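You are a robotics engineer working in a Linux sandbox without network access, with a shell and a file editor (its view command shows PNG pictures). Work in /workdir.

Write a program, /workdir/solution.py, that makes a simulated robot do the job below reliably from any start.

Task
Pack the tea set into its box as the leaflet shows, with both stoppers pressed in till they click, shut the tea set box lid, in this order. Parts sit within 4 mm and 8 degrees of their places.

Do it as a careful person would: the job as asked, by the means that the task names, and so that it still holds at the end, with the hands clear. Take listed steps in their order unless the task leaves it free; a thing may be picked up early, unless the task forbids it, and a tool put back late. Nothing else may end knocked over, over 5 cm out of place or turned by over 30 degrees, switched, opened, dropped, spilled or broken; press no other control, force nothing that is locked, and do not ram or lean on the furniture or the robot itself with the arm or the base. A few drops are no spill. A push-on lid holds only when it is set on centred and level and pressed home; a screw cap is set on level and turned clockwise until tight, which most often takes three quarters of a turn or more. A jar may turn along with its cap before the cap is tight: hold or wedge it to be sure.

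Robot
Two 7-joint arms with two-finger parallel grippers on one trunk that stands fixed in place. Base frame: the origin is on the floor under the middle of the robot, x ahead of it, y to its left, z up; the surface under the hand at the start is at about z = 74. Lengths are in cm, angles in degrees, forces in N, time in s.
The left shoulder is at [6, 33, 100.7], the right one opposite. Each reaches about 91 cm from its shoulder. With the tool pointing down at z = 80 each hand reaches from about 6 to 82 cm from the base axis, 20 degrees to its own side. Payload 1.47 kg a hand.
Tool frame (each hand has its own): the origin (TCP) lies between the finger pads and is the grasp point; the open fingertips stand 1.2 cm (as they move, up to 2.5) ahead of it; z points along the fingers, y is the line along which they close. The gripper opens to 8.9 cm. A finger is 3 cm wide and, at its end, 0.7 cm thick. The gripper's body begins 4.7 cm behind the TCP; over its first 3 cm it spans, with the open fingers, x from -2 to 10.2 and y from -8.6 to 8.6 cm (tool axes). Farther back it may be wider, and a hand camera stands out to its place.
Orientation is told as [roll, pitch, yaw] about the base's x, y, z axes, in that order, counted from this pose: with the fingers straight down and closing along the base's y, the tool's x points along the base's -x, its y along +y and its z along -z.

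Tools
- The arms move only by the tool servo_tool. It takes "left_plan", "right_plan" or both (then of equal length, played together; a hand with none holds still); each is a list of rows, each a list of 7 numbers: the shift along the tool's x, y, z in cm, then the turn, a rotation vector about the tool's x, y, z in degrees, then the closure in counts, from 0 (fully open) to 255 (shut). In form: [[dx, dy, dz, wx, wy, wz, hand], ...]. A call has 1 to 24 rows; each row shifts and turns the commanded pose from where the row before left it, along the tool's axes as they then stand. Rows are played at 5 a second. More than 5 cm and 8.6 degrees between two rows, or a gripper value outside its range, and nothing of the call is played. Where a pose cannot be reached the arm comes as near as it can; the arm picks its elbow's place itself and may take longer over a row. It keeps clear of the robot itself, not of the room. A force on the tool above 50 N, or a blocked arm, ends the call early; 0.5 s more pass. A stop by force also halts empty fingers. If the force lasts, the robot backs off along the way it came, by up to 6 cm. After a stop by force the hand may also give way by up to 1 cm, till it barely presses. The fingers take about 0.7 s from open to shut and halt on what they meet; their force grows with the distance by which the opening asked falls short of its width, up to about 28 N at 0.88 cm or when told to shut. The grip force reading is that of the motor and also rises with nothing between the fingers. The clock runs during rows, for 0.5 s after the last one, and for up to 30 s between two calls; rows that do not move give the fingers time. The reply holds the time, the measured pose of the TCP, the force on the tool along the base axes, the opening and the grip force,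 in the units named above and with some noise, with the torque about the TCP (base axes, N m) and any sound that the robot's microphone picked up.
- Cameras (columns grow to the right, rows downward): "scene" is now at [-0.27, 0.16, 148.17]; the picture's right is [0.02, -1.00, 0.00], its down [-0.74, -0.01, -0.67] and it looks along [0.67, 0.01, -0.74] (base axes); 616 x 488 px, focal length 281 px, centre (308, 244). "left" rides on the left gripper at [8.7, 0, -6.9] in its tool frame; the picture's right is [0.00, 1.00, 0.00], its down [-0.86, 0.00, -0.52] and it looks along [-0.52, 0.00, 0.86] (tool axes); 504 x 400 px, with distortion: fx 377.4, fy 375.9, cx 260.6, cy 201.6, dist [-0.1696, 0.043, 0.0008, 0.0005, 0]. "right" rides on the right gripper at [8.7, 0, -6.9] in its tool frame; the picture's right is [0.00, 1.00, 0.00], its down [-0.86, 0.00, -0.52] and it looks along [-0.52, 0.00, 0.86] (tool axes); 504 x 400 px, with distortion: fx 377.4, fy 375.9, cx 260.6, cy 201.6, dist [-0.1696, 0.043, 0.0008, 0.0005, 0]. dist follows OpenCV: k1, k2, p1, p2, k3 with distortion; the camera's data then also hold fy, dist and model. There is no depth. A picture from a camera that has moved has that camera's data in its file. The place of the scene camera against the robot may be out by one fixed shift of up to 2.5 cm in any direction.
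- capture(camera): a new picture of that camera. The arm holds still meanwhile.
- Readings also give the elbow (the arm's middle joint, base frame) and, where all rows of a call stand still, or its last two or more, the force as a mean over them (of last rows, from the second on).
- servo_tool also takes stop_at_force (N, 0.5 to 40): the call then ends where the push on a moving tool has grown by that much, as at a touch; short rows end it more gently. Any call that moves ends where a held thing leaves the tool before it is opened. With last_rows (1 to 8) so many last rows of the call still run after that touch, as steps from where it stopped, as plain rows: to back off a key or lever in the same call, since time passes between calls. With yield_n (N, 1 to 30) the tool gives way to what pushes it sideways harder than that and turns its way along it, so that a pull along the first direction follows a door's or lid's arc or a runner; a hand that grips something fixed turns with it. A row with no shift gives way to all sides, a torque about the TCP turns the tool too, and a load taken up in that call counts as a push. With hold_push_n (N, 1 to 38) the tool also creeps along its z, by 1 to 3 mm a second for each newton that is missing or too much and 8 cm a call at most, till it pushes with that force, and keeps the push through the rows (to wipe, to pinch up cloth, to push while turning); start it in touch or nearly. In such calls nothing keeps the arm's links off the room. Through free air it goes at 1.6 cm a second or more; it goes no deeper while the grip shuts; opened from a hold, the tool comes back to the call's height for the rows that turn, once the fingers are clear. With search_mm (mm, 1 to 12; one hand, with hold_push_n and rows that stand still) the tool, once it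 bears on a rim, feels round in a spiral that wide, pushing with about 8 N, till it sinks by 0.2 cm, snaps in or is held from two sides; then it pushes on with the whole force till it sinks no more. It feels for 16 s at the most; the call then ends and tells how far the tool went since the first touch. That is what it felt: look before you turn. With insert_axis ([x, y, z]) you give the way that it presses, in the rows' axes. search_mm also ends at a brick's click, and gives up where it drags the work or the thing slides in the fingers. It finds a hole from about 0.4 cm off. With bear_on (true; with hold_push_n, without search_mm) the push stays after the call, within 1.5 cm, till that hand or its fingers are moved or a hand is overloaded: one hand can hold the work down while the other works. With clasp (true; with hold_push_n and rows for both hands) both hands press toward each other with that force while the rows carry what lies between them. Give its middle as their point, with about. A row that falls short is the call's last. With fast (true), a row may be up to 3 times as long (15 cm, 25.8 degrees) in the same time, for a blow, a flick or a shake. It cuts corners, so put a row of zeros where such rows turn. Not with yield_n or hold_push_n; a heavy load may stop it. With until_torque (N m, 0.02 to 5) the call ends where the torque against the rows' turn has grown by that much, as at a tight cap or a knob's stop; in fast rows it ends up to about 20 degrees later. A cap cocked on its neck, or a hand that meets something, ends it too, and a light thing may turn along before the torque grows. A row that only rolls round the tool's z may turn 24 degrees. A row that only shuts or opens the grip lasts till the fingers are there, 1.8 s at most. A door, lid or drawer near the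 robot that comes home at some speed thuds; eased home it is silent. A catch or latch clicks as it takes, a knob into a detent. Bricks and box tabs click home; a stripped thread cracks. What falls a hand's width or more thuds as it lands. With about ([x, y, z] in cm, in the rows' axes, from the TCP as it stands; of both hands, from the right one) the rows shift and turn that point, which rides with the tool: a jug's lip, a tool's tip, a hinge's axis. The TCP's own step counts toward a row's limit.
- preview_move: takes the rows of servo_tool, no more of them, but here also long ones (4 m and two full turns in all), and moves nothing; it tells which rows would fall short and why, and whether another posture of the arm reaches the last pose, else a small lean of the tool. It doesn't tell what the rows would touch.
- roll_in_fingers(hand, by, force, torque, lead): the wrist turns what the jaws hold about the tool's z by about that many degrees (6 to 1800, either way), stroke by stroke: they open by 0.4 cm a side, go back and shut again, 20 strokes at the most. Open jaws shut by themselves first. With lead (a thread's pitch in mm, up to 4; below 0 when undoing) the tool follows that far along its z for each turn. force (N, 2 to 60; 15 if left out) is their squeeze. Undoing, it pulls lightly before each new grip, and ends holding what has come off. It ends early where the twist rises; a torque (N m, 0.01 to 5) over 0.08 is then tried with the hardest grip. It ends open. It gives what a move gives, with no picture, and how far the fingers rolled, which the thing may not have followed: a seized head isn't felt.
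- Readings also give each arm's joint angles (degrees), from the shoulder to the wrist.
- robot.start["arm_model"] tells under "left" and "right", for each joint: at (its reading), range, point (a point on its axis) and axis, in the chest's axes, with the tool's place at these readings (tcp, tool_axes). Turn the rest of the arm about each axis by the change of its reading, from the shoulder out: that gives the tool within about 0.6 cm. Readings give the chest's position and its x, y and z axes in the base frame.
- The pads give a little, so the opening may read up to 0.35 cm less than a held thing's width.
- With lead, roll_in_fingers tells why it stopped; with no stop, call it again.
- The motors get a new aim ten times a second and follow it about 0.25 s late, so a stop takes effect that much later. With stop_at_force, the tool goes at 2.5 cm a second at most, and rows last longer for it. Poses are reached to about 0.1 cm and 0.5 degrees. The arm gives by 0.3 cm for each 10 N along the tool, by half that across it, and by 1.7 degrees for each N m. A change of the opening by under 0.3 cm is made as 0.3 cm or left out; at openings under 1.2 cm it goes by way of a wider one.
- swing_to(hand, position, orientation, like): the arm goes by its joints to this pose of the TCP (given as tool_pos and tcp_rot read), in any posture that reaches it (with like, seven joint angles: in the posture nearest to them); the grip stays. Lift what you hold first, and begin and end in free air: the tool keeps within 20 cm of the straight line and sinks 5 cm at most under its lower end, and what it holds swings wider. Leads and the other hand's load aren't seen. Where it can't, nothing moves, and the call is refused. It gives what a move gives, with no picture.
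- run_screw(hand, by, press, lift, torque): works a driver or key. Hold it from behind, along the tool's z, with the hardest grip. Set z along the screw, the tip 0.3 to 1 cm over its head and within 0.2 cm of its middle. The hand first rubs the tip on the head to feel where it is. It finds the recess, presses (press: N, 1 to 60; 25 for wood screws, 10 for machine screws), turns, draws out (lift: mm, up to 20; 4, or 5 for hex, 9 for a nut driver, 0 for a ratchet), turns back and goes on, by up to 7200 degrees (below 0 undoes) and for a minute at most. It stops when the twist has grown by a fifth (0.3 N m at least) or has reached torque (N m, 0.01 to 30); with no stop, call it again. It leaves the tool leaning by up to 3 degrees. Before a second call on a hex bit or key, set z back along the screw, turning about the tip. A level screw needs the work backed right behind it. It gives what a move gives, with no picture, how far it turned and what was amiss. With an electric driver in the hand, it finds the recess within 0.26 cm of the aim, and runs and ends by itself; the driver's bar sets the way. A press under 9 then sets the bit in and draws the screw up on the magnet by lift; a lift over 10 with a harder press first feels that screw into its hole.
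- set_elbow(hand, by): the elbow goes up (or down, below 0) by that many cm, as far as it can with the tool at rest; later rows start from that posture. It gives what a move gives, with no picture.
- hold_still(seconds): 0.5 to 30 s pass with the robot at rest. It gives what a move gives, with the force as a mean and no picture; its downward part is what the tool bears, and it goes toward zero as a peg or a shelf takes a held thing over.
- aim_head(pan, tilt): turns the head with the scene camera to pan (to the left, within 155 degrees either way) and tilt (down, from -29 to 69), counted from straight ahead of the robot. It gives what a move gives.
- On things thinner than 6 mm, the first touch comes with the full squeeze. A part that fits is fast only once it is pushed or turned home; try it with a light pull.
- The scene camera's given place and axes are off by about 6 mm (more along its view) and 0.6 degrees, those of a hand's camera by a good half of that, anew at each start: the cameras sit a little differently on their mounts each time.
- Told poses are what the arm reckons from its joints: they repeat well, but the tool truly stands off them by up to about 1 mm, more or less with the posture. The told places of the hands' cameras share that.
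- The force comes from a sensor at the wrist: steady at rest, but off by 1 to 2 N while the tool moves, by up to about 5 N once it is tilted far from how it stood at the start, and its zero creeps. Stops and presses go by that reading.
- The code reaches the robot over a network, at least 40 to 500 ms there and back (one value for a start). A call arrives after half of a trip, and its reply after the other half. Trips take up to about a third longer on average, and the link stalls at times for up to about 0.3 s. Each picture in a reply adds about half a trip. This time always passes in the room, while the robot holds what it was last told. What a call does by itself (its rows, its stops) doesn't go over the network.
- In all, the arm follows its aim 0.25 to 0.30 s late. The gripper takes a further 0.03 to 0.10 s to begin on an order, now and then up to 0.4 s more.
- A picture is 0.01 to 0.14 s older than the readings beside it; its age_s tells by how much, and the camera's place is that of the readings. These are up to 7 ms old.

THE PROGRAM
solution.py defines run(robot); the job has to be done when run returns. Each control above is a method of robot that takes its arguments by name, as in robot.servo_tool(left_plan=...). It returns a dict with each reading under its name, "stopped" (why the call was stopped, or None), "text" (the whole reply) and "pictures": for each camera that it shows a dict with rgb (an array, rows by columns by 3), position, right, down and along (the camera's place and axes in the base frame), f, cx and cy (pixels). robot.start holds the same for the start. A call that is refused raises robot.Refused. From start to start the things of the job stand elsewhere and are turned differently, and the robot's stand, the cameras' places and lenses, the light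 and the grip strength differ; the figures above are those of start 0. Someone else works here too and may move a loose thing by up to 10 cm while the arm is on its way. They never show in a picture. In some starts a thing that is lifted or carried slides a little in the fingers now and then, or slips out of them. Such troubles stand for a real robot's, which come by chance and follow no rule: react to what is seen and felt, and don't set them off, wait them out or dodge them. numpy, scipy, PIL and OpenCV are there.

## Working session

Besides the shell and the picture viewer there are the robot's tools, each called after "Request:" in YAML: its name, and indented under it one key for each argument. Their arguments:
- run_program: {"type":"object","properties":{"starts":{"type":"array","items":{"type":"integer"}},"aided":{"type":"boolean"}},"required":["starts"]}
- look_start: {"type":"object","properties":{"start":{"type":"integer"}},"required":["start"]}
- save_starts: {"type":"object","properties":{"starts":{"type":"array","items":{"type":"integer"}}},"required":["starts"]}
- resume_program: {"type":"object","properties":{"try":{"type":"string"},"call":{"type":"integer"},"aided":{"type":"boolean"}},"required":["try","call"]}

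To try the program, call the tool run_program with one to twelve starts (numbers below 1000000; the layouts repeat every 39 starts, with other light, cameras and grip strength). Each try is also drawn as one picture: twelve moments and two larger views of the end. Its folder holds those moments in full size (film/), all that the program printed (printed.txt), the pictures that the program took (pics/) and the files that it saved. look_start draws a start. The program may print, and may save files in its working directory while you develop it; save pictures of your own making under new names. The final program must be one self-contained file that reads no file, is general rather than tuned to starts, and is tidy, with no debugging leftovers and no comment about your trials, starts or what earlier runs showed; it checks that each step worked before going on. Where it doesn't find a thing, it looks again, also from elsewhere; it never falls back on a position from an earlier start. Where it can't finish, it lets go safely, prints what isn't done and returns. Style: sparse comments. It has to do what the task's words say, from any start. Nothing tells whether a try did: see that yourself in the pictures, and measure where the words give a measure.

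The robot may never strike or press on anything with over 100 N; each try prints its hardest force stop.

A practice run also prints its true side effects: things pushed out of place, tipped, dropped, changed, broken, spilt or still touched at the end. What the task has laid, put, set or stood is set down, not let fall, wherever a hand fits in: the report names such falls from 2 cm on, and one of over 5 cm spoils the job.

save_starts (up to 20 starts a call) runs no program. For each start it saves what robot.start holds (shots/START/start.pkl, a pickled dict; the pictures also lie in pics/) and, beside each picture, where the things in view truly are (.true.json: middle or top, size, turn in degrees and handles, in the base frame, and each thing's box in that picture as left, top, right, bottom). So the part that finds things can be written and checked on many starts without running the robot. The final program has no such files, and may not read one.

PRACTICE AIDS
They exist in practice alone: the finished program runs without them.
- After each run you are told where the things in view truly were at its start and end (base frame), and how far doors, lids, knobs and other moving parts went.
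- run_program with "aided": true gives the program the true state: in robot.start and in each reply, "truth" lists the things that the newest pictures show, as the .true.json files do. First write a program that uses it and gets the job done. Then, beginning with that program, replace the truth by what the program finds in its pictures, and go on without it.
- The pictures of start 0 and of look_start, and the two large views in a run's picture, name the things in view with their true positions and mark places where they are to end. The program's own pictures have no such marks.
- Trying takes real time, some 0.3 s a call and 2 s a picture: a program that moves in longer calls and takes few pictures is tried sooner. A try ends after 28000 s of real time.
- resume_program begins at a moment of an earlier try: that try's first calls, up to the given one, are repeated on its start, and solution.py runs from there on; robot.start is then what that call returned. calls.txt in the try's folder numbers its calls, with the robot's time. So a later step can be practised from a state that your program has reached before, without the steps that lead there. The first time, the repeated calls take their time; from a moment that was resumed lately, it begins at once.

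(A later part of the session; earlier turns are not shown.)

View /workdir/dev/v.png

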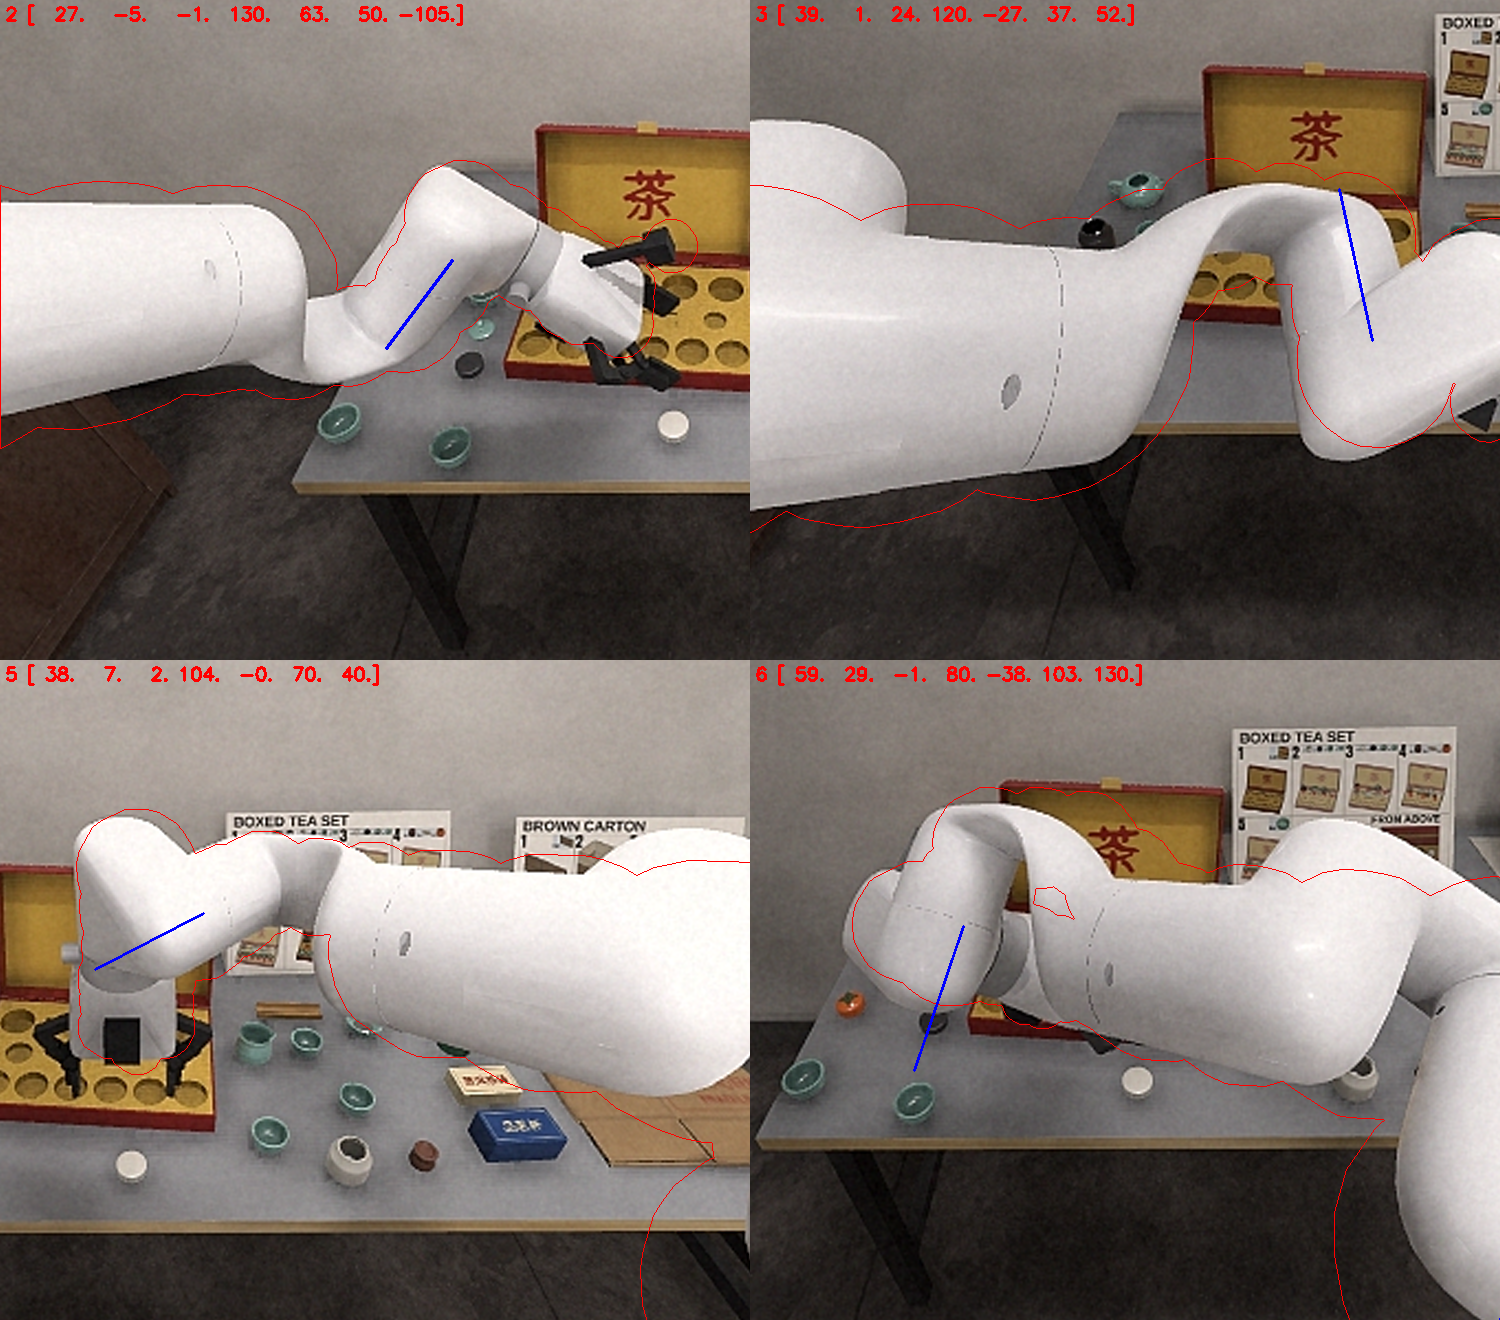

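```bash
cd /workdir/dev; cat tr.sh; grep -nE "^ *\[?1(2[0-9]|3[0-6])\b" ../runs/060_start202/trace.txt | cut -c1-260 | head -50; sed -n 1,5p ../runs/060_start202/trace.txt | cut -c1-200; ls ../runs/060_start202 ../runs/060_start202/film; cat replay.py
```

```text
#!/bin/sh
# tr.sh RUN FROM TO [width]
awk -v a=$2 -v b=$3 '{ if ($1 ~ /^[0-9]+$/) n=$1; if (n>=a && n<=b) print }' /workdir/runs/$1/trace.txt | sed -E 's/ J \[[^]]*\]//; s/ M \[[^]]*\]//; s/  +/ /g; s/np.float64//g; s/array//g; s/\[ /[/g; s/ \]/]/g; s/stopped in row/STOP row/; s/[a-z_]+>([a-z_]+>[a-z_]+>[a-z_]+)/\1/' | cut -c1-${4:-190}
160:120 233 l reach_for>travel>go>swing 0 [ 48.72 -35.92  83.12] [ -0.1  36.  164.9] F [ 0.3 -0.2  0.3] o 4.77 0.1 J [ 65  71  -2  38 -33  51  66] M [0.02 0.05 0.02] 
161:121 234 l reach_for>travel>go>grip 1 [ 48.83 -35.9   83.09] [ -0.1  36.  164.9] F [1.2 0.1 0.6] o 6.67 0.0 J [ 65  71  -2  38 -33  51  66] M [-0.02  0.17 -0.03] 
162:122 PIC 28 left pack>reach_for>look>look
165:123 236 l pack>take>align>line 3 [ 48.9  -35.63  82.04] [ -0.1  36.1 164.9] F [0.7 0.1 0.7] o 6.67 0.0 J [ 64  71  -2  40 -34  49  67] M [-0.02  0.13 -0.02] 
166:124 238 l fill>pack>take>line 7 [ 48.88 -35.69  79.05] [ -0.1  36.1 164.9] F [1.  0.1 0.7] o 6.67 0.1 J [ 65  74  -3  38 -34  47  68] M [-0.02  0.17 -0.03] 
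167:125 239 l fill>pack>take>grip 1 [ 48.87 -35.7   79.07] [ -0.1  36.1 164.9] F [0.7 0.2 0.9] o 5.42 19.0 J [ 65  74  -3  38 -34  47  68] M [-0.04  0.12 -0.04] 
168:126 240 l fill>pack>take>line 5 [ 48.86 -35.66  83.09] [ -0.1  36.  164.9] F [ 0.8  0.6 -1. ] o 5.42 19.7 J [ 65  70  -2  40 -33  50  66] M [-0.1   0.06 -0.07] 
169:127 244 l pack>carry>go>swing 0 [ 48.86 -35.63  87.81] [ -0.2  36.1 164.9] F [ 1.   0.4 -0.4] o 5.42 19.3 J [ 65  66  -2  39 -32  54  64] M [-0.05  0.14 -0.04] 
170:128 249 l pack>carry>go>swing 0 [60.52  6.2  86.96] [ 0.  36.3 95.9] F [ 0.1 -0.6 -0.5] o 5.42 19.3 J [  16   25    2  107   50   44 -102] M [0.08 0.   0.  ] 
171:129 250 l pack>carry>go>swing 0 [53.64 20.24 83.85] [ 0.2 36.1 61.1] F [-0.2 -1.2 -0.3] o 5.42 19.5 J [   2   26   -1  107   34   70 -136] M [ 0.18 -0.07 -0.04] 
172:130 PIC 29 left put>sight_load>look>look
183:131 254 l _recover>recover>go>swing 0 [50.95  9.28 87.48] [-0.1 36.  97.6] F [ 0.7 -0.9  0.1] o 5.42 19.4 J [  13    8    6  130   56   39 -107] M [ 0.16  0.08 -0.03] 
184:132 256 l _recover>recover>go>swing 0 [55.11 -5.53 87.75] [  0.1  35.7 110.1] F [ 0.6 -0.7 -0.7] o 5.39 18.9 J [ 26  22  11 114  48  21 -77] M [ 0.08  0.07 -0.02] stopped (left hand): the arm was blocked (hand on something outside); the commanded pose i
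185:133 258 l _recover>recover>go>back_off 4 [54.05 -1.64 87.7 ] [  0.1  35.7 110.1] F [ 0.1 -0.6 -0.4] o 5.39 18.4 J [ 22  18  12 120  53  22 -84] M [0.08 0.02 0.01] 
186:134 262 l _recover>recover>go>swing 13 [55.59 -0.62 88.47] [ -0.1  35.6 100.5] F [ 0.5 -0.9 -0.3] o 5.39 18.4 J [ 18  20  11 115  48  32 -90] M [ 0.15  0.06 -0.03] 
187:135 263 l _recover>recover>go>swing 0 [56.19 -8.48 88.52] [ -0.1  35.6 106.5] F [ 0.8 -0.4 -0.2] o 5.39 18.0 J [ 25  26  13 107  41  24 -73] M [ 0.09  0.1  -0.06] stopped (left hand): the arm was blocked; the commanded pose is now the measured one
188:136 266 l _recover>recover>go>back_off 4 [55.81 -4.49 88.51] [  0.   35.6 106.5] F [ 0.3 -0.7 -0.3] o 5.39 18.6 J [ 20  22  15 113  45  25 -79] M [0.12 0.03 0.  ] 
1 3 r <genexpr>>attempt>prepare>swing 0 [ 27.94 -48.06 111.95] [ -0.2  10.2 169.8] F [-0.3  0.2  0.2] o 8.87 0.0 J [-37 -48  -1 133   4  86 -27] M [-0.03 -0.04  0.  ] 
2 PIC 0 right <genexpr>>attempt>prepare>look
3 6 l <genexpr>>attempt>prepare>swing 0 [ 27.98  48.04 112.  ] [   0.     9.9 -169.9] F [ 0.2 -0.1  0.4] o 8.87 0.1 J [-37 -48  -1 132   4  86 -27] M [0.01 0.04 0.01] 
4 PIC 1 left <genexpr>>attempt>prepare>look
5 PIC 2 scene attempt>prepare>spot_box>look_from_head
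../runs/060_start202:
calls.txt
film
film.png
map.npz
pics
pics.pkl
printed.txt
solution.py
trace.txt

../runs/060_start202/film:
00_0s.png
01_24s.png
02_56s.png
03_81s.png
04_110s.png
05_143s.png
06_189s.png
07_236s.png
08_296s.png
09_372s.png
10_490s.png
11_569s.png
import os
# rebuild the planner's state at a call of a run
from pics import *
import re,os
K={k.name:k for k in KINDS}
class Fake:
    def __init__(s,st): s.start=st
def state_at(run,call):
    d=glob.glob(f'/workdir/runs/{run}*')[0];s=int(d.split('start')[1]);P=pics(run);p=[q for q in P if q['n']<=call][-1]
    pk=Packer(Fake(pickle.load(open(f'/workdir/shots/{s%39}/start.pkl','rb'))));w=pk.world
    sc=next(q for q in (pics(os.environ['BASE']) if 'BASE' in os.environ else P) if q['side']=='scene');w.box=P[min(11,len(P)-1)]['box'];scene=View(sc['pic'],np.median(View(sc['pic']).tone[...,:2],(0,1)))
    b=find_box(scene)[0];scene.pose=frame(w.box[:3,3]-b[:3,3])@scene.told;w.furnish(scene);w.box=p['box'];w.angle=p['angle']
    w.parts=[Part(K[k],T,seat=None if i is None else SEATS[i],trust=1) for k,T,i in p['parts']]
    m=np.load(d+'/map.npz');w.seen,w.bare,w.clutter=m['seen'],m['bare'],m['clutter']
    for l in open(d+'/trace.txt'):
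        m=re.match(r'(\d+) \d+ ([lr]) \S+ \d+ \[(.*?)\] \[(.*?)\] F .* o (\S+) .* J \[(.*?)\]',l)
        if m and int(m[1])<=call:
            a=pk.arms[m[2]=='r'];f=lambda t:[float(x) for x in t.split()];r=dict(a.reading)
            r.update({a.side+'_tool_pos':f(m[3]),a.side+'_tcp_rot':f(m[4]),a.side+'_opening':float(m[5]),a.side+'_joint angles':f(m[6])});a.reading=r;a.opening=float(m[5]);a.aimed=a.pose
    return pk,P
```

```bash
cd /workdir/dev; sed -n 162,164p ../runs/060_start202/trace.txt | cut -c1-250;  sed -n 172,182p ../runs/060_start202/trace.txt | cut -c1-250; ./py q5.py 060_start202 129 | cut -c1-150; cat v1.py; ./py v1.py 060_start202 1.4 28 29
```

```text
122 PIC 28 left pack>reach_for>look>look
    judge [('white caddy', 1.0, 1.0, [0.1, 0.21])]
  ## reach_for ('white caddy', array([ 49.17, -35.74,  74.  ]), 0, 'left', array([ 48.88, -35.66,  79.06, -15.  ,  36.  ]), array([  53.63,   20.24,   79.82, -118.96,   36.  ]), np.float64(0.3), ('true', [-0.07, -0.26, 0.0], 'yaw', 0, 'tilt', 0, 'box
130 PIC 29 left put>sight_load>look>look
    sight_load white caddy agree 0.98 d [-0.15 -0.02 -0.06] rot [-0.24  1.53 -0.  ]
    <genexpr> white caddy agree 0.94 d [-0.15 -0.02 -0.  ] rot [-0.1   0.55 -0.  ]
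    <genexpr> white caddy agree 0.96 d [ 0.   -0.    0.01] rot [-0.05 -0.01 -0.  ]
    <genexpr> white caddy agree 0.78 d [-0.13 -0.02  0.16] rot [-0.06  0.11 -0.  ]
    <genexpr> white caddy agree 0.45 d [-0.01  0.   -0.11] rot [-0.01  0.75 -0.  ]
    <genexpr> white caddy agree 0.48 d [-0.06  0.01 -0.1 ] rot [ 0.01 -0.39 -0.  ]
    settle box agree 0.06 d [0.07 0.26 0.01] rot [0.   0.   0.01]
    settle box agree 0.14 d [-0.05 -0.15 -0.01] rot [0.   0.   0.03]
    settle box agree 0.13 d [ 0.05 -0.07  0.02] rot [0.  0.  0.1]
!! Setback: the box is not where it was
plan joints [   2.   26.    0.  107.   34.   69. -136.]
[61.  6. 87.] link 11 5.6 hand [-1.2 -3.1  1.9] 7.0 lidframe j5 [-12.2  27.8 -12.4] j6 [ -8.4  17.  -17.1] el [-22.  53.  10.]
[60.  7. 87.] link 11 5.8 hand [-1.2 -3.1  1.9] 6.7 lidframe j5 [-13.   27.6 -12.6] j6 [ -9.2  16.8 -17.1] el [-23.  53.  10.]
[60.  8. 86.] link 11 6.0 hand [-1.2  3.1  1.9] 6.5 lidframe j5 [-13.8  27.5 -12.9] j6 [ -9.9  16.6 -17.1] el [-23.  53.  10.]
[60.  9. 86.] link 11 6.3 hand [-1.2  3.1  1.9] 6.2 lidframe j5 [-14.5  27.4 -13.1] j6 [-10.7  16.4 -17. ] el [-23.  53.  10.]
[59.  9. 86.] link 11 6.6 hand [-1.2  3.1  1.9] 6.0 lidframe j5 [-15.3  27.3 -13.3] j6 [-11.4  16.2 -17. ] el [-23.  53.   9.]
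[59. 10. 86.] link 11 7.0 hand [-1.2  3.1  1.9] 5.8 lidframe j5 [-16.1  27.1 -13.4] j6 [-12.2  16.  -16.9] el [-24.  53.   9.]
[59. 11. 86.] link 11 7.4 hand [-1.2  3.1  1.9] 5.5 lidframe j5 [-16.9  27.  -13.6] j6 [-13.   15.8 -16.8] el [-24.  53.   9.]
[58. 12. 85.] link 11 7.8 hand [-1.2  3.1  1.9] 5.3 lidframe j5 [-17.7  26.9 -13.8] j6 [-13.8  15.6 -16.7] el [-24.  53.   9.]
[58. 13. 85.] link 11 8.3 hand [-1.2  3.1  1.9] 5.1 lidframe j5 [-18.5  26.8 -13.9] j6 [-14.6  15.5 -16.6] el [-24.  53.   9.]
[58. 13. 85.] link 11 8.8 hand [-1.2  3.1  1.9] 4.9 lidframe j5 [-19.3  26.7 -14. ] j6 [-15.4  15.3 -16.5] el [-25.  53.   9.]
[57. 14. 85.] link 11 9.3 hand [-1.2  3.1  1.9] 4.8 lidframe j5 [-20.1  26.7 -14.2] j6 [-16.2  15.1 -16.4] el [-25.  53.   9.]
[57. 15. 85.] link 11 9.8 hand [-1.2  3.1  1.9] 4.6 lidframe j5 [-20.9  26.6 -14.3] j6 [-17.   15.  -16.2] el [-25.  53.   9.]
[56. 16. 84.] link 12 10.3 hand [-1.2 -3.1  1.9] 4.4 lidframe j5 [-21.7  26.5 -14.4] j6 [-17.9  14.9 -16. ] el [-25.  52.   9.]
[56. 17. 84.] link 12 10.7 hand [ 0.   6.2 -5.4] 4.3 lidframe j5 [-22.5  26.4 -14.4] j6 [-18.7  14.8 -15.8] el [-26.  52.   9.]
[55. 18. 84.] link 12 11.1 hand [ 0.   6.2 -5.4] 3.7 lidframe j5 [-23.3  26.3 -14.5] j6 [-19.5  14.7 -15.6] el [-26.  52.   9.]
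[55. 19. 84.] link 12 11.5 hand [ 0.   6.2 -5.4] 3.3 lidframe j5 [-24.1  26.3 -14.6] j6 [-20.3  14.6 -15.4] el [-26.  52.   9.]
[54. 19. 84.] link 12 12.0 hand [ 0.   6.2 -5.4] 3.0 lidframe j5 [-24.9  26.2 -14.6] j6 [-21.2  14.5 -15.1] el [-26.  52.   9.]
[54. 20. 84.] link 13 12.4 hand [ 0.   6.2 -5.4] 2.8 lidframe j5 [-25.7  26.1 -14.6] j6 [-22.   14.4 -14.8] el [-27.  52.   9.]
from pics import *
import sys
P=pics(sys.argv[1]); k=float(sys.argv[2])
sheet([Canvas(P[int(i)],k).out(i) for i in sys.argv[3:]],3 if k<1.3 else 2)
```

View /workdir/dev/v.png

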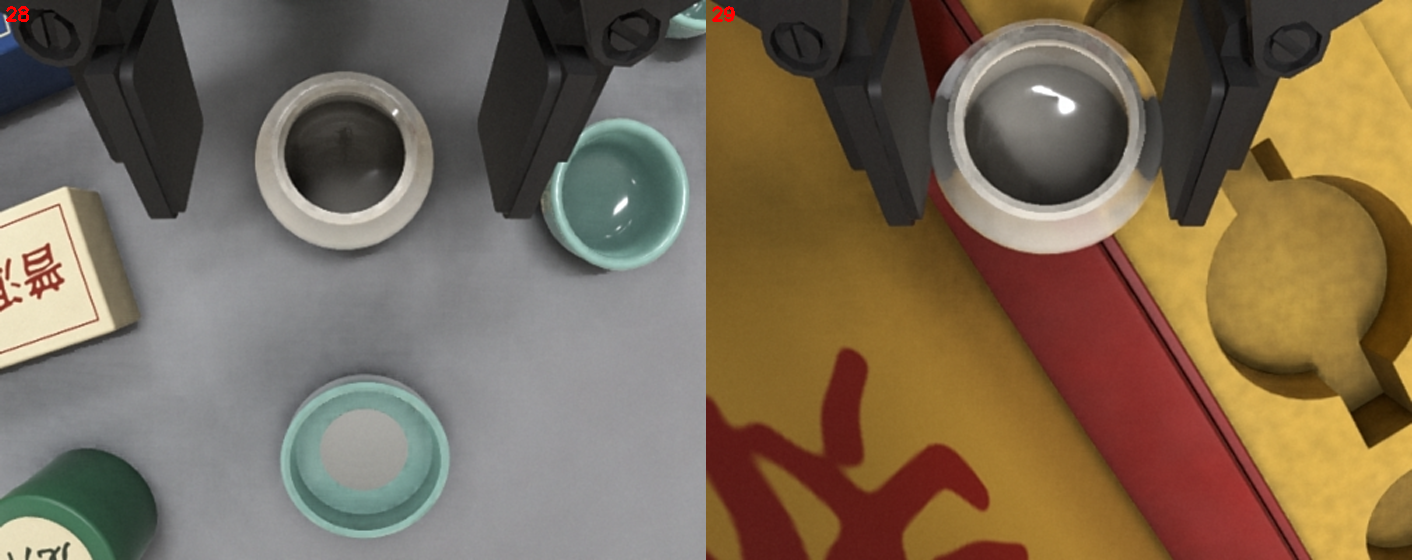

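```bash
cd /workdir/dev; cat resume.py; cat body_173.py; grep -nE "^ *12[5-9] " ../runs/060_start202/calls.txt | cut -c1-400; cat ../runs/060_start202/printed.txt | head -30 | cut -c1-300
```

```text
# resume.py RUN CALL [BODY.py]: solution.py that takes up the state of that moment
from replay import *
import sys,base64,zlib
run_,call=sys.argv[1],int(sys.argv[2]);pk,P=state_at(run_,call);w=pk.world
s=int(run_.split('start')[1]);st=pickle.load(open(f'/workdir/shots/{s%39}/start.pkl','rb'))
last={h:[p for p in P if p['side']==h and (p['n']<=call or 'calibrate' not in p['who'])][-1] for h in SIDES}
last={h:([p for p in P if p['side']==h and p['eye'].any()] or [last[h]])[0] for h in SIDES}
p=[q for q in P if q['n']<=call][-1]
sc=next(q for q in (pics(os.environ['BASE']) if 'BASE' in os.environ else P) if q['side']=='scene');b=find_box(View(sc['pic'],np.median(View(sc['pic']).tone[...,:2],(0,1))))[0]
D=dict(model=st['arm_model'],world={k:getattr(w,k) for k in 'box angle standing room front left leaflet seen bare clutter'.split()},parts=p['parts'],
  arms={h:(last[h]['eye'],last[h]['balance']) for h in SIDES},head=P[min(11,len(P)-1)]['box'][:3,3]-b[:3,3])
text='''
import pickle, base64, zlib
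_D = pickle.loads(zlib.decompress(base64.b64decode(%r)))
def _restore(pk):
    K = {k.name: k for k in KINDS}
    pk.world.__dict__.update(_D['world']); pk.head_error = _D['head']
    pk.world.parts = [Part(K[k], T, {K[k]: 100}, 1.0, 10, 1, None if i is None else SEATS[i]) for k, T, i in _D['parts']]
    for a in pk.arms:
        a.eye, a.balance = _D['arms'][a.side]; a.wide_view = a.look(); a.opening = OPEN if a.read('opening') > 8.7 else float(a.read('opening'))
    pk.arms[0].wide_view.covered[:] = pk.arms[1].wide_view.covered[:] = _open_cover(pk.arms[0])
def _open_cover(a):
    v = a.wide_view.but(covered=0 * a.wide_view.covered); b = finger_balls(OPEN); v.cover_balls(apply(a.pose, b[:, :3]), b[:, 3] + 0.15); return v.covered
Packer.prepare = _restore
_run1 = run
def run(robot):
    robot.start.setdefault('arm_model', _D['model'])
    %s
'''%(base64.b64encode(zlib.compress(pickle.dumps(D))),'_run1(robot)' if len(sys.argv)<4 else 'pk = Packer(robot); pk.prepare(); body(pk, pk.world, robot)')
open('/workdir/solution.py','w').write(SRC+text+(open(sys.argv[3]).read() if len(sys.argv)>3 else '')+open('trace.py').read())
def body(pk, w, robot):
    arm = pk.arms[1]; arm.opening = 4.4
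    part = Part(WHITE_CADDY, frame((41.6, -10.4, 74)))
    w.parts = [p for p in w.parts if p.kind is not WHITE_CADDY]
    arm.load = Part(WHITE_CADDY, inverse(arm.pose) @ frame((66.22, -4.45, 78.74)))
    pk.origins[arm] = part, None
    pk.attempt(pk.recover, arm)
    for _ in range(4):
        if not w.filling(SEATS[0]): pk.attempt(pk.fill, SEATS[0])
125:125 238.7 s servo_tool
126:126 240.3 s servo_tool
127:127 243.5 s swing_to
128:128 248.8 s swing_to
129:129 250.4 s swing_to
[130] Setback: the box is not where it was
[153] Setback: no grip for the white caddy
[192] Setback: the white caddy cannot be reached
[194] Setback: the white caddy cannot be reached
[196] Setback: the white caddy cannot be reached
[196] Setback: the white caddy cannot be reached
[200] Setback: the black caddy is not where it was seen
[206] Setback: the black caddy is not where it was seen
[255] Setback: the fingers missed the lid
[289] Setback: the fingers missed the lid
aborted
calls 290 pics 78 cpu 85
```

```bash
cd /workdir; cat > /tmp/exp.py <<'EOF'
import numpy as np, pickle
def box(r):
    return [(t.get('name'), t.get('middle') or t.get('top'), t.get('turn')) for t in r.get('truth', []) if 'box' in str(t.get('name'))]
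def run(robot):
    robot.aim_head(pan=-5, tilt=45)
    def look(tag):
        r = robot.capture(camera='scene'); print(tag, box(r))
    look('before')
    J0 = np.array([65, 66, -2, 39, -32, 54, 64.]); J1 = np.array([17, 25, 0, 107, 51, 45, -103.])
    r = robot.swing_to(hand='left', position=[60.52, 6.2, 86.96], orientation=[0, 36.3, 95.9], like=J1.tolist()); print(r['stopped'], r['left_joint angles'], r['clock'])
    look('after 128')
    r = robot.swing_to(hand='left', position=[53.64, 20.24, 83.85], orientation=[0.2, 36.1, 61.1], like=[2, 26, 0, 107, 34, 69, -136]); print(r['stopped'], r['left_joint angles'])
    look('after 129')
EOF
cp /tmp/exp.py solution.py; ls runs | tail -8; ls runs/059* | head -20; cat runs/059*/printed.txt | head -20
```

```text
060_start194
060_start201
060_start202
060_start203
060_start204
060_start205
060_start206
061_start3
calls.txt
film
film.png
map.npz
pics
pics.pkl
printed.txt
solution.py
trace.txt
1.05 0.17 0 True ([0.05, 0.14, 0.28], 7)
1.05 0.17 90 True ([-0.04, 0.35, 0.39], 12)
1.05 0.17 180 True ([-0.04, 0.26, 0.28], 8)
1.05 0.17 270 True ([0.05, 0.15, 0.17], 0)
1.32 0.17 0 True ([0.05, 0.15, 0.16], 0)
1.32 0.17 90 True ([-0.04, 0.26, 0.18], 0)
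1.32 0.17 180 True ([-0.05, 0.14, 0.12], 0)
1.32 0.17 270 True ([-0.05, 0.03, 0.17], 0)
1.32 0.28 0 True ([-0.04, 0.12, 0.19], 0)
1.32 0.28 90 True ([-0.04, 0.11, 0.17], 0)
1.32 0.28 180 True ([-0.04, 0.11, 0.18], 0)
1.32 0.28 270 True ([0.06, 0.1, 0.18], 0)
calls 389 pics 72 cpu 34
```

Request:
resume_program:
  try: "060_start202"
  call: 127
  aided: true

```text
start 202: the program ran to its end; ended at 253 s after 6 calls; force stops 0; side effects: gs pot on the floor; gs caddy1 is still touched; picture: runs/062_start202/film.png
truly, at the start (base frame, cm): tea set box middle [59.7, 6.1, 75.8], turned 91.0 degrees; celadon pot middle [69.4, 42.2, 76.4], turned -11.0 degrees; celadon pot lid middle [75.6, 30.9, 75.4], turned 167.0 degrees; celadon pitcher middle [35.6, -24.4, 76.6], turned 148.0 degrees; celadon strainer middle [59.1, -37.9, 75.2], turned -33.0 degrees; small caddy middle [49.3, 34.6, 76.5], turned 104.0 degrees; small caddy middle [43.4, -15.3, 76.5], turned -174.0 degrees; celadon cup middle [40.4, 6.0, 75.5], turned -168.0 degrees; celadon cup middle [58.5, 33.1, 75.5], turned -167.0 degrees; celadon cup middle [41.2, 25.4, 75.5], turned 102.0 degrees; celadon cup middle [52.4, -27.2, 75.5], turned 15.0 degrees; celadon cup middle [39.9, -35.3, 75.5], turned -172.0 degrees; celadon cup middle [33.9, -6.1, 75.5], turned -100.0 degrees; clay tea pet middle [45.5, 43.6, 75.4], turned -136.0 degrees; clay lid rest middle [33.0, -37.9, 75.3], turned 139.0 degrees; bamboo scoop middle [66.3, -18.4, 74.7], turned 171.0 degrees
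truly, at the end (base frame, cm): tea set box middle [64.1, 38.2, 76.5], turned 86.0 degrees; celadon pot middle [93.7, 94.9, 2.3], turned -12.0 degrees; celadon pot lid middle [75.8, 30.9, 75.4], turned 166.0 degrees; celadon pitcher middle [35.6, -24.4, 76.6], turned 148.0 degrees; celadon strainer middle [59.1, -37.9, 75.2], turned -33.0 degrees; small caddy middle [42.8, 50.4, 2.7], turned 102.0 degrees; small caddy middle [53.2, 19.6, 81.2], turned 81.0 degrees; celadon cup middle [45.1, -22.0, 75.5], turned -166.0 degrees; celadon cup middle [60.4, 82.0, 1.5], turned -158.0 degrees; celadon cup middle [38.0, 45.0, 75.5], turned 144.0 degrees; celadon cup middle [52.4, -27.2, 75.5], turned 15.0 degrees; celadon cup middle [39.9, -35.3, 75.5], turned -172.0 degrees; celadon cup middle [33.9, -6.1, 75.5], turned -100.0 degrees; clay tea pet middle [44.2, 45.3, 75.4], turned -89.0 degrees; clay lid rest middle [33.0, -37.9, 75.3], turned 139.0 degrees; bamboo scoop middle [66.3, -18.4, 74.7], turned 171.0 degrees
before [('tea set box', None, None)]
stopped (left hand): the arm was blocked; the commanded pose is now the measured one [57.5, 47.6, -7.4, 79.3, -21.1, 21.1, 39.5] 247.0
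after 128 [('tea set box', None, None)]
None [-0.4, 26.2, 2.3, 107.0, 33.2, 68.9, -135.4]
after 129 [('tea set box', None, None)]
```

```bash
cd /workdir/dev; sh build.sh; cat > q6.py <<'EOF'
from replay import *
a0,P=state_at('060_start202',127);arm=a0.arms[0];w=a0.world
a1,_=state_at('060_start202',128)
q,poses=arm.chain.sweep(arm.posture,a1.arms[0].posture)
for j,T in list(zip(q,poses))[::6]: print(np.degrees(j).round(),T[:3,3].round(1),T[:3,2].round(2))
j=np.radians([[57.5, 47.6, -7.4, 79.3, -21.1, 21.1, 39.5]]);t,R,pts,ax=arm.chain.forward(j);print('blocked',t.round(1),R[0][:,2].round(2),pts[0].round(0))
print(a0.arms[1].pose[:3,3],np.degrees(a0.arms[1].posture[0]))
print(w.box.round(2),w.angle)
EOF
./py q6.py
```

```text
[ 65.  66.  -2.  39. -32.  54.  64.] [ 48.9 -35.6  87.8] [ 0.58 -0.15 -0.8 ]
[ 61.  63.  -2.  44. -26.  53.  51.] [ 51.2 -32.6  86.9] [ 0.5  -0.13 -0.86]
[ 58.  60.  -1.  49. -20.  52.  39.] [ 53.2 -29.4  86.2] [ 0.42 -0.12 -0.9 ]
[ 54.  57.  -1.  54. -13.  52.  26.] [ 54.9 -26.2  85.7] [ 0.34 -0.12 -0.93]
[50. 54. -1. 60. -7. 51. 14.] [ 56.4 -23.   85.3] [ 0.26 -0.14 -0.96]
[46. 50. -0. 65. -1. 50.  1.] [ 57.5 -19.8  85.2] [ 0.19 -0.17 -0.97]
[ 43.  47.  -0.  70.   5.  49. -12.] [ 58.5 -16.6  85.1] [ 0.12 -0.21 -0.97]
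[ 39.  44.   0.  75.  12.  49. -24.] [ 59.2 -13.4  85.2] [ 0.07 -0.25 -0.96]
[ 35.  41.   0.  80.  18.  48. -37.] [ 59.8 -10.2  85.4] [ 0.03 -0.31 -0.95]
[ 32.  38.   1.  85.  24.  47. -49.] [60.3 -7.  85.7] [ 0.01 -0.36 -0.93]
[ 28.  35.   1.  91.  30.  46. -62.] [60.6 -3.9 86. ] [-0.01 -0.42 -0.91]
[ 24.  32.   1.  96.  37.  46. -75.] [60.7 -0.7 86.3] [-0.   -0.48 -0.88]
[ 20.  29.   2. 101.  43.  45. -87.] [60.7  2.5 86.6] [ 0.02 -0.54 -0.84]
[  17.   26.    2.  106.   49.   44. -100.] [60.6  5.7 86.9] [ 0.05 -0.58 -0.81]
blocked [[ 54.4 -26.8  85.9]] [ 0.5  -0.31 -0.81] [[  6.  33. 101.]
 [  6.  33. 101.]
 [ 18.  15. 120.]
 [ 20.  12. 117.]
 [ 41. -13. 102.]
 [ 41. -13. 102.]
 [ 47. -22.  98.]]
[ 27.94 -47.98 112.04] [-37. -48.  -1. 133.   4.  86. -28.]
[[-0.02 -1.    0.   59.73]
 [ 1.   -0.02  0.    6.39]
 [ 0.    0.    1.   73.97]
 [ 0.    0.    0.    1.  ]] 108
```

View /workdir/runs/062_start202/film.png

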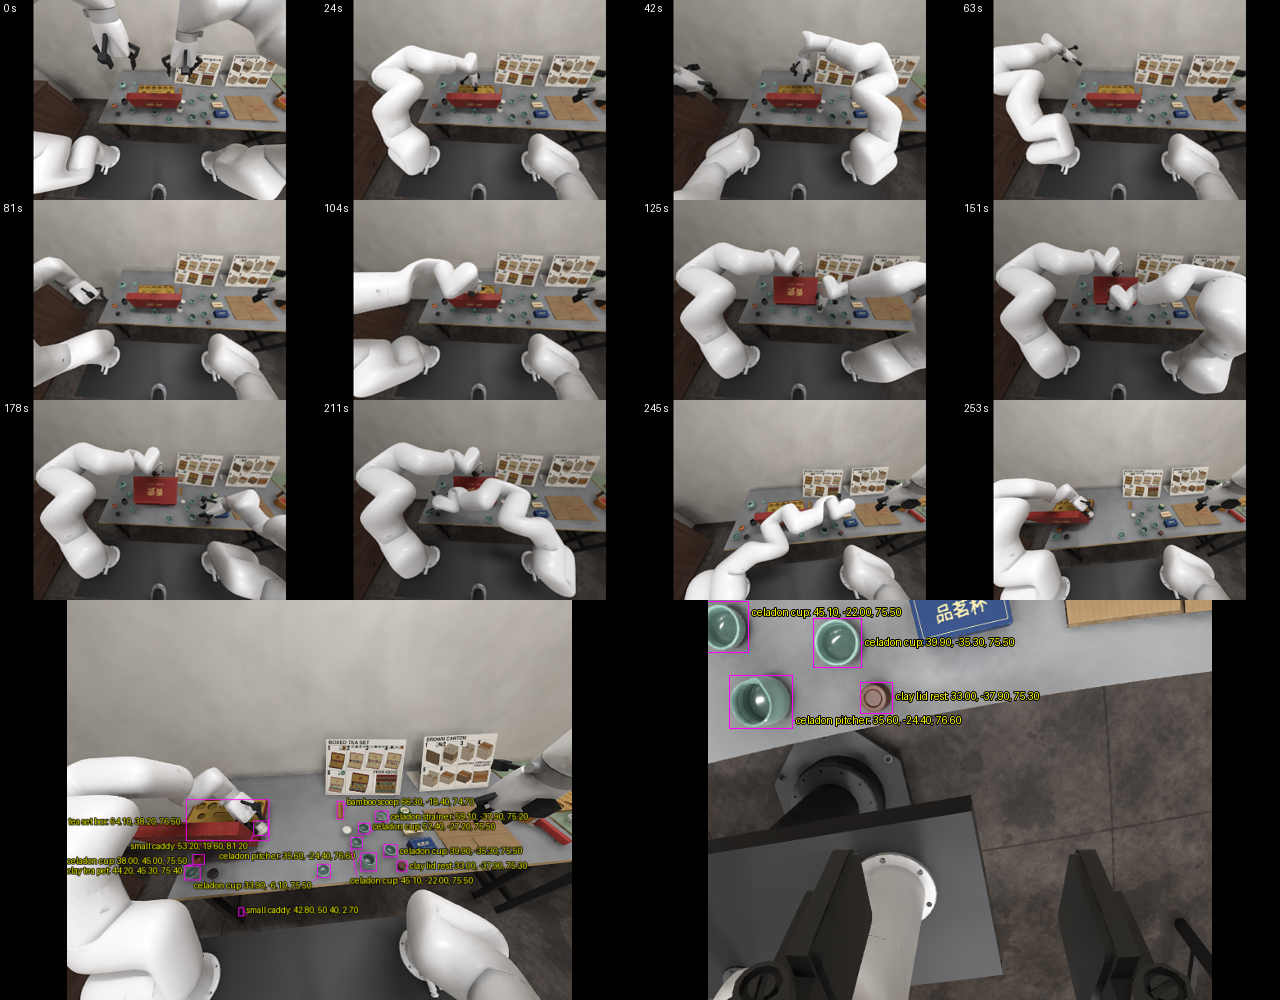

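```bash
cd /workdir; python3 - <<'EOF'
import pickle,numpy as np
st=pickle.load(open('shots/3/start.pkl','rb'));print(np.round(st['arm_model']['left']['range']))
EOF
for d in runs/*; do n=$(wc -l < $d/calls.txt); [ $n -lt 15 ] && echo $d $n $(ls $d/film | tr '\n' ' '); done | head -5
grep -hE "swing 0 .*stopped" runs/0[4-6]*/trace.txt | cut -c1-230 | head -20
cat src/a_models.py src/b_arm.py > solution.py; cat >> solution.py <<'EOF'
def run(robot):
    arm = Arm(robot, 'left'); ch = arm.chain
    def go(j, tag):
        t, R = ch.forward(np.radians([j]))[:2]
        t0 = robot.hold_still(seconds=0.5)['clock']
        try:
            r = robot.swing_to(hand='left', position=t[0].tolist(), like=list(map(float, j)), orientation=Rotation.from_matrix(R[0] @ DOWN).as_euler('xyz', degrees=True).tolist())
            print(tag, round(r['clock'] - t0, 2), r['stopped'], r['left_joint angles'])
            return r
        except robot.Refused as e: print(tag, 'refused', e)
    A = np.array([65, 66, -2, 39, -32, 54, 64.]); B = np.array([17, 25, 0, 107, 51, 45, -103.])
    s = np.array([-110, 0, 0, 0, 0, 0, 0])
    go([0, -20, 0, 110, 0, 90, -60], 'a'); go([-50, -20, 0, 110, 0, 90, 0], 'a'); go([-50, 10, 0, 90, 0, 80, 40], 'a'); go([-50, 40, 0, 60, -20, 60, 50], 'a')
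    go(A + s, 'A')
    print(go(B + s, 'A->B')['text']); go(A + s, 'B->A')
    go(A + s + [0, 0, 0, 0, 0, 0, -167], 'j7'); go(A + s, 'j7 back')
    go(A + s + [0, 0, 0, 0, 0, 0, -83], 'j7/2'); go(A + s, 'j7/2 back')
    go(A + s + [-48, 0, 0, 0, 0, 0, 0], 'j1'); go(A + s, 'j1 back')
    go(A + s + [0, -41, 0, 68, 0, 0, 0], 'j24'); go(A + s, 'j24 back')
    go(A + s + [0, 0, 0, 0, 83, 0, 0], 'j5'); go(A + s, 'j5 back')
EOF
```

```text
[[-175.  175.]
 [-116.  118.]
 [-175.  175.]
 [  -3.  181.]
 [-175.  175.]
 [ -95.  178.]
 [-175.  175.]]
runs/004_start0 13 00_0s.png 01_0s.png 02_6s.png 03_6s.png 04_6s.png 05_11s.png 06_11s.png 07_16s.png 08_16s.png 09_16s.png 10_17s.png 11_17s.png
runs/016_start2 5 00_0s.png 01_0s.png 02_7s.png 03_7s.png 04_7s.png 05_7s.png 06_8s.png 07_8s.png 08_8s.png 09_8s.png 10_8s.png 11_8s.png
runs/019_start2 2 00_0s.png 01_0s.png 02_0s.png 03_7s.png 04_7s.png 05_7s.png 06_7s.png 07_7s.png 08_7s.png 09_8s.png 10_8s.png 11_8s.png
runs/020_start0 12 00_0s.png 01_6s.png 02_6s.png 03_11s.png 04_11s.png 05_20s.png 06_20s.png 07_28s.png 08_28s.png 09_34s.png 10_34s.png 11_39s.png
190 316 l check_box>park>go>swing 0 [72.75 12.08 93.65] [  0.6  40.1 178. ] F [-0.8 -2.4  0.1] o 0.4 25.7 J [ 19  26  -2 103 -35  14  46] M [0.14 0.25 0.05] stopped (left hand): the force on the tool passed its limit at 50 N (the 
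100 186 l check_box>park>go>swing 0 [ 35.44  41.63 107.85] [   0.2    6.9 -162.9] F [0.4 0.4 0.7] o 0.0 22.6 J [-19 -40   2 134   1  78  -1] M [-0.07  0.04 -0.01] stopped (left hand): the held thing left the tool; the commanded po
119 220 l take_lid>travel>go>swing 0 [53.51 18.08 91.04] [-175.5   80.8   76.1] F [1.6 3.3 0.7] o 2.08 0.1 J [ 59  49 -15  97 -65 106 142] M [-0.01 -0.01  0.07] heard: thud stopped (right hand): the held thing left the tool; the c
324 525 r survey>travel>go>swing 0 [43.69  0.31 89.8 ] [  22.5   34.1 -161. ] F [-2.2  0.4 -2.4] o 8.84 0.1 J [ 56   6  -2 129 -57  46  83] M [-0.12 -0.2   0.15] stopped (right hand): the force on the tool passed its limit at 56 N
325 527 r survey>travel>go>swing 0 [44.68 -0.08 90.15] [  25.7   33.2 -154.1] F [-1.6  0.6 -1.9] o 8.84 0.2 J [ 54   6  -2 129 -59  45  78] M [-0.16 -0.16  0.25] stopped (right hand): the force on the tool passed its limit at 70 N
326 528 r survey>travel>go>swing 0 [45.52 -0.12 90.27] [  26.5   33.  -149.8] F [-2.   0.1 -1.8] o 8.84 0.0 J [ 53   5  -3 130 -62  41  75] M [-0.07 -0.22  0.16] stopped (right hand): the force on the tool passed its limit at 62 N
327 531 r survey>travel>go>swing 0 [48.08 -3.71 91.47] [  34.8   15.  -120.1] F [-2.3 -0.2 -4.3] o 8.84 0.1 J [ 46   2  -4 132 -57  35  32] M [-0.33 -0.14  0.42] stopped (right hand): the force on the tool passed its limit at 57 N
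328 532 r survey>travel>go>swing 0 [51.45 -3.07 92.75] [  30.9   13.6 -118.8] F [-6.4  5.6  2.3] o 8.84 0.1 J [ 43   5  -4 126 -46  33  17] M [-0.19 -0.59  0.54] stopped (right hand): the force on the tool passed its limit at 74 N
329 534 r survey>travel>go>swing 0 [50.51 -4.05 91.01] [  31.9   10.9 -112.1] F [-4.8  3.  -3.7] o 8.84 0.0 J [ 42   4  -5 130 -50  29  14] M [-0.37 -0.51  0.35] stopped (right hand): the force on the tool passed its limit at 54 N
108 192 l pack>carry>go>swing 0 [74.77 41.17 84.62] [   0.2   11.9 -142.3] F [ 0.4 -0.5  2.6] o 6.19 0.0 J [-5 44 -1 77 -8 49 37] M [0.06 0.08 0.01] stopped (left hand): the held thing left the tool; the commanded pose is now the 
156 255 l pack>carry>go>swing 0 [67.07 15.32 86.73] [   0.2   11.6 -174.6] F [ 0.4 -0.3 -0.4] o 2.84 0.2 J [17 30  0 96 -6 43 27] M [0.05 0.05 0.  ] stopped (left hand): the held thing left the tool; the commanded pose is now the 
151 276 l pack>carry>go>swing 0 [57.85 33.91 85.  ] [ -0.2  -0.3 128.2] F [-0.6 -0.2  0.3] o 6.16 0.0 J [ -2  17   1 115  -1  48 -52] M [ 0.05 -0.09  0.  ] stopped (left hand): the held thing left the tool; the commanded pose is n
124 234 l pack>carry>go>swing 0 [53.47 52.46 82.07] [   0.     0.2 -150. ] F [-0.2 -0.2  0.2] o 6.21 0.0 J [-23  19   0 118   0  43   8] M [ 0.02 -0.02  0.01] stopped (left hand): the held thing left the tool; the commanded pose i
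143 250 l pack>carry>go>swing 0 [51.76 26.14 84.32] [  0.5 -12.  -74.2] F [-0.4 -0.5 -0.4] o 6.24 0.0 J [  4   7   1 133  18  37  97] M [ 0.06 -0.06  0.02] stopped (left hand): the held thing left the tool; the commanded pose is n
65 123 r pack>carry>go>swing 0 [66.3  -4.44 83.91] [  -0.2   12.  -160.5] F [-0.5  0.4  0.3] o 4.48 0.0 J [25 38  1 89 -2 42  8] M [-0.09 -0.06 -0.02] stopped (right hand): the held thing left the tool; the commanded pose is now t
141 244 l pack>carry>go>swing 0 [71.26 18.91 86.12] [  -0.7   11.5 -175.3] F [0.  0.3 0.8] o 2.99 0.1 J [13 37  0 86 -6 46 22] M [0.   0.01 0.01] stopped (left hand): the held thing left the tool; the commanded pose is now the mea
164 280 l _recover>recover>go>swing 0 [45.46 16.03 84.56] [   0.2    0.3 -120.8] F [0.8 0.8 0.5] o 6.25 0.1 J [ 22   3   1 135   0  41  83] M [-0.06  0.1   0.  ] stopped (left hand): the held thing left the tool; the commanded pos
172 315 r pack>carry>go>swing 0 [ 68.71 -11.08  88.41] [ -0.1  12.  173. ] F [0.  0.  0.6] o 4.89 0.2 J [19 34  2 86 -9 49 33] M [0.   0.03 0.  ] stopped (right hand): the held thing left the tool; the commanded pose is now the me
132 256 l _recover>recover>go>swing 0 [55.11 -5.53 87.75] [  0.1  35.7 110.1] F [ 0.6 -0.7 -0.7] o 5.39 18.9 J [ 26  22  11 114  48  21 -77] M [ 0.08  0.07 -0.02] stopped (left hand): the arm was blocked (hand on something outside
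135 263 l _recover>recover>go>swing 0 [56.19 -8.48 88.52] [ -0.1  35.6 106.5] F [ 0.8 -0.4 -0.2] o 5.39 18.0 J [ 25  26  13 107  41  24 -73] M [ 0.09  0.1  -0.06] stopped (left hand): the arm was blocked; the commanded pose is nowbash: runs/002_start1/calls.txt: No such file or directory
bash: [: -lt: unary operator expected
```

Request:
run_program:
  starts: [3]
  aided: true

```text
start 3: the program ran to its end; ended at 63 s after 34 calls; force stops 0; side effects: none; picture: runs/063_start3/film.png
truly, at the start (base frame, cm): tea set box middle [70.0, 4.5, 75.8], turned -94.0 degrees; celadon pot middle [86.0, 35.2, 76.4], turned -88.0 degrees; celadon pot lid middle [68.9, 29.1, 75.4], turned -174.0 degrees; celadon pitcher middle [72.2, -20.6, 76.6], turned 83.0 degrees; celadon strainer middle [78.0, -40.3, 75.2], turned -128.0 degrees; small caddy middle [74.1, 38.5, 76.5], turned -108.0 degrees; small caddy middle [51.4, -30.0, 76.5], turned -132.0 degrees; celadon cup middle [51.5, 43.2, 75.5], turned 24.0 degrees; celadon cup middle [75.5, 30.0, 75.5], turned 177.0 degrees; celadon cup middle [48.0, 27.4, 75.5], turned 100.0 degrees; celadon cup middle [55.6, -20.2, 75.5], turned 75.0 degrees; celadon cup middle [73.2, -29.4, 75.5], turned -53.0 degrees; celadon cup middle [61.8, -34.0, 75.5], turned 179.0 degrees; clay tea pet middle [64.6, 42.2, 75.4], turned 24.0 degrees; clay lid rest middle [52.8, -40.8, 75.3], turned 54.0 degrees; bamboo scoop middle [81.9, -28.5, 74.7], turned -92.0 degrees
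truly, at the end (base frame, cm): tea set box middle [70.0, 4.5, 75.8], turned -94.0 degrees; celadon pot middle [86.0, 35.2, 76.4], turned -88.0 degrees; celadon pot lid middle [68.9, 29.1, 75.4], turned -174.0 degrees; celadon pitcher middle [72.2, -20.6, 76.6], turned 83.0 degrees; celadon strainer middle [78.0, -40.3, 75.2], turned -128.0 degrees; small caddy middle [74.1, 38.5, 76.5], turned -108.0 degrees; small caddy middle [51.4, -30.0, 76.5], turned -132.0 degrees; celadon cup middle [51.5, 43.2, 75.5], turned 24.0 degrees; celadon cup middle [75.5, 30.0, 75.5], turned 177.0 degrees; celadon cup middle [48.0, 27.4, 75.5], turned 100.0 degrees; celadon cup middle [55.6, -20.2, 75.5], turned 75.0 degrees; celadon cup middle [73.2, -29.4, 75.5], turned -53.0 degrees; celadon cup middle [61.8, -34.0, 75.5], turned 179.0 degrees; clay tea pet middle [64.6, 42.2, 75.4], turned 24.0 degrees; clay lid rest middle [52.8, -40.8, 75.3], turned 54.0 degrees; bamboo scoop middle [81.9, -28.5, 74.7], turned -92.0 degrees
a 2.5 None [0.4, -19.9, -0.4, 109.9, -0.1, 90.3, -59.9]
a 2.0 None [-49.2, -20.0, -0.7, 110.0, -0.2, 90.0, 0.0]
a 1.6 None [-50.2, 10.2, 0.1, 89.7, 0.1, 80.3, 40.0]
a 1.4 None [-49.2, 40.4, -1.6, 59.3, -18.4, 60.6, 49.3]
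A 1.4 None [-45.1, 66.1, -1.8, 38.7, -32.0, 54.3, 64.0]
A->B 4.1 None [-92.5, 24.9, -0.6, 107.2, 51.3, 44.9, -103.5]
clock: 19.9
left_tool_pos: [12.18, 93.01, 86.93]
left_tcp_rot: [0.3, 36.5, -153.7]
left_wrist_force: [-1.1, -0.7, 1.6]
left_moment: [0.05, 0.0, 0.02]
left_opening: 8.9
left_grip_force: 0.0
left_joint angles: [-92.5, 24.9, -0.6, 107.2, 51.3, 44.9, -103.5]
left_elbow: [5.22, 50.1, 125.09]
right_tool_pos: [36.29, -14.69, 117.54]
right_tcp_rot: [0.0, 0.0, 0.0]
right_wrist_force: [-0.3, 0.0, -0.1]
right_moment: [0.01, -0.04, 0.0]
right_opening: 8.9
right_grip_force: 0.2
right_joint angles: [62.4, -22.4, -22.5, 102.4, -8.5, 98.4, -139.9]
right_elbow: [4.71, -39.79, 129.58]
chest position: [-0.01, -0.02, 100.68]
chest axes: [[1.0, 0.0, 0.0], [0.0, 1.0, 0.0001], [0.0, -0.0001, 1.0]]
head pan, tilt: [0.5, 36.4]
B->A 4.1 None [-45.4, 65.9, -0.9, 39.1, -33.2, 54.1, 64.2]
j7 4.2 None [-44.8, 66.2, -2.4, 38.7, -31.9, 54.2, -103.0]
j7 back 4.1 None [-44.1, 65.8, -4.4, 39.5, -29.6, 53.5, 63.3]
j7/2 2.4 None [-45.3, 65.8, -1.2, 39.5, -33.1, 53.9, -18.3]
j7/2 back 2.5 None [-44.0, 65.9, -5.0, 39.4, -29.0, 53.4, 63.2]
j1 1.8 None [-92.5, 66.8, -4.2, 37.7, -29.3, 54.4, 62.8]
j1 back 1.8 None [-44.4, 66.1, -3.3, 38.9, -30.8, 54.0, 63.9]
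j24 2.2 None [-45.7, 24.8, -1.3, 107.2, -32.5, 53.9, 64.4]
j24 back 2.2 None [-44.7, 66.8, -2.7, 37.6, -31.0, 54.9, 63.3]
j5 2.5 None [-46.0, 65.5, 1.1, 40.1, 48.2, 52.6, 64.2]
j5 back 2.5 None [-45.6, 65.7, -0.7, 39.5, -33.2, 53.9, 64.3]
```

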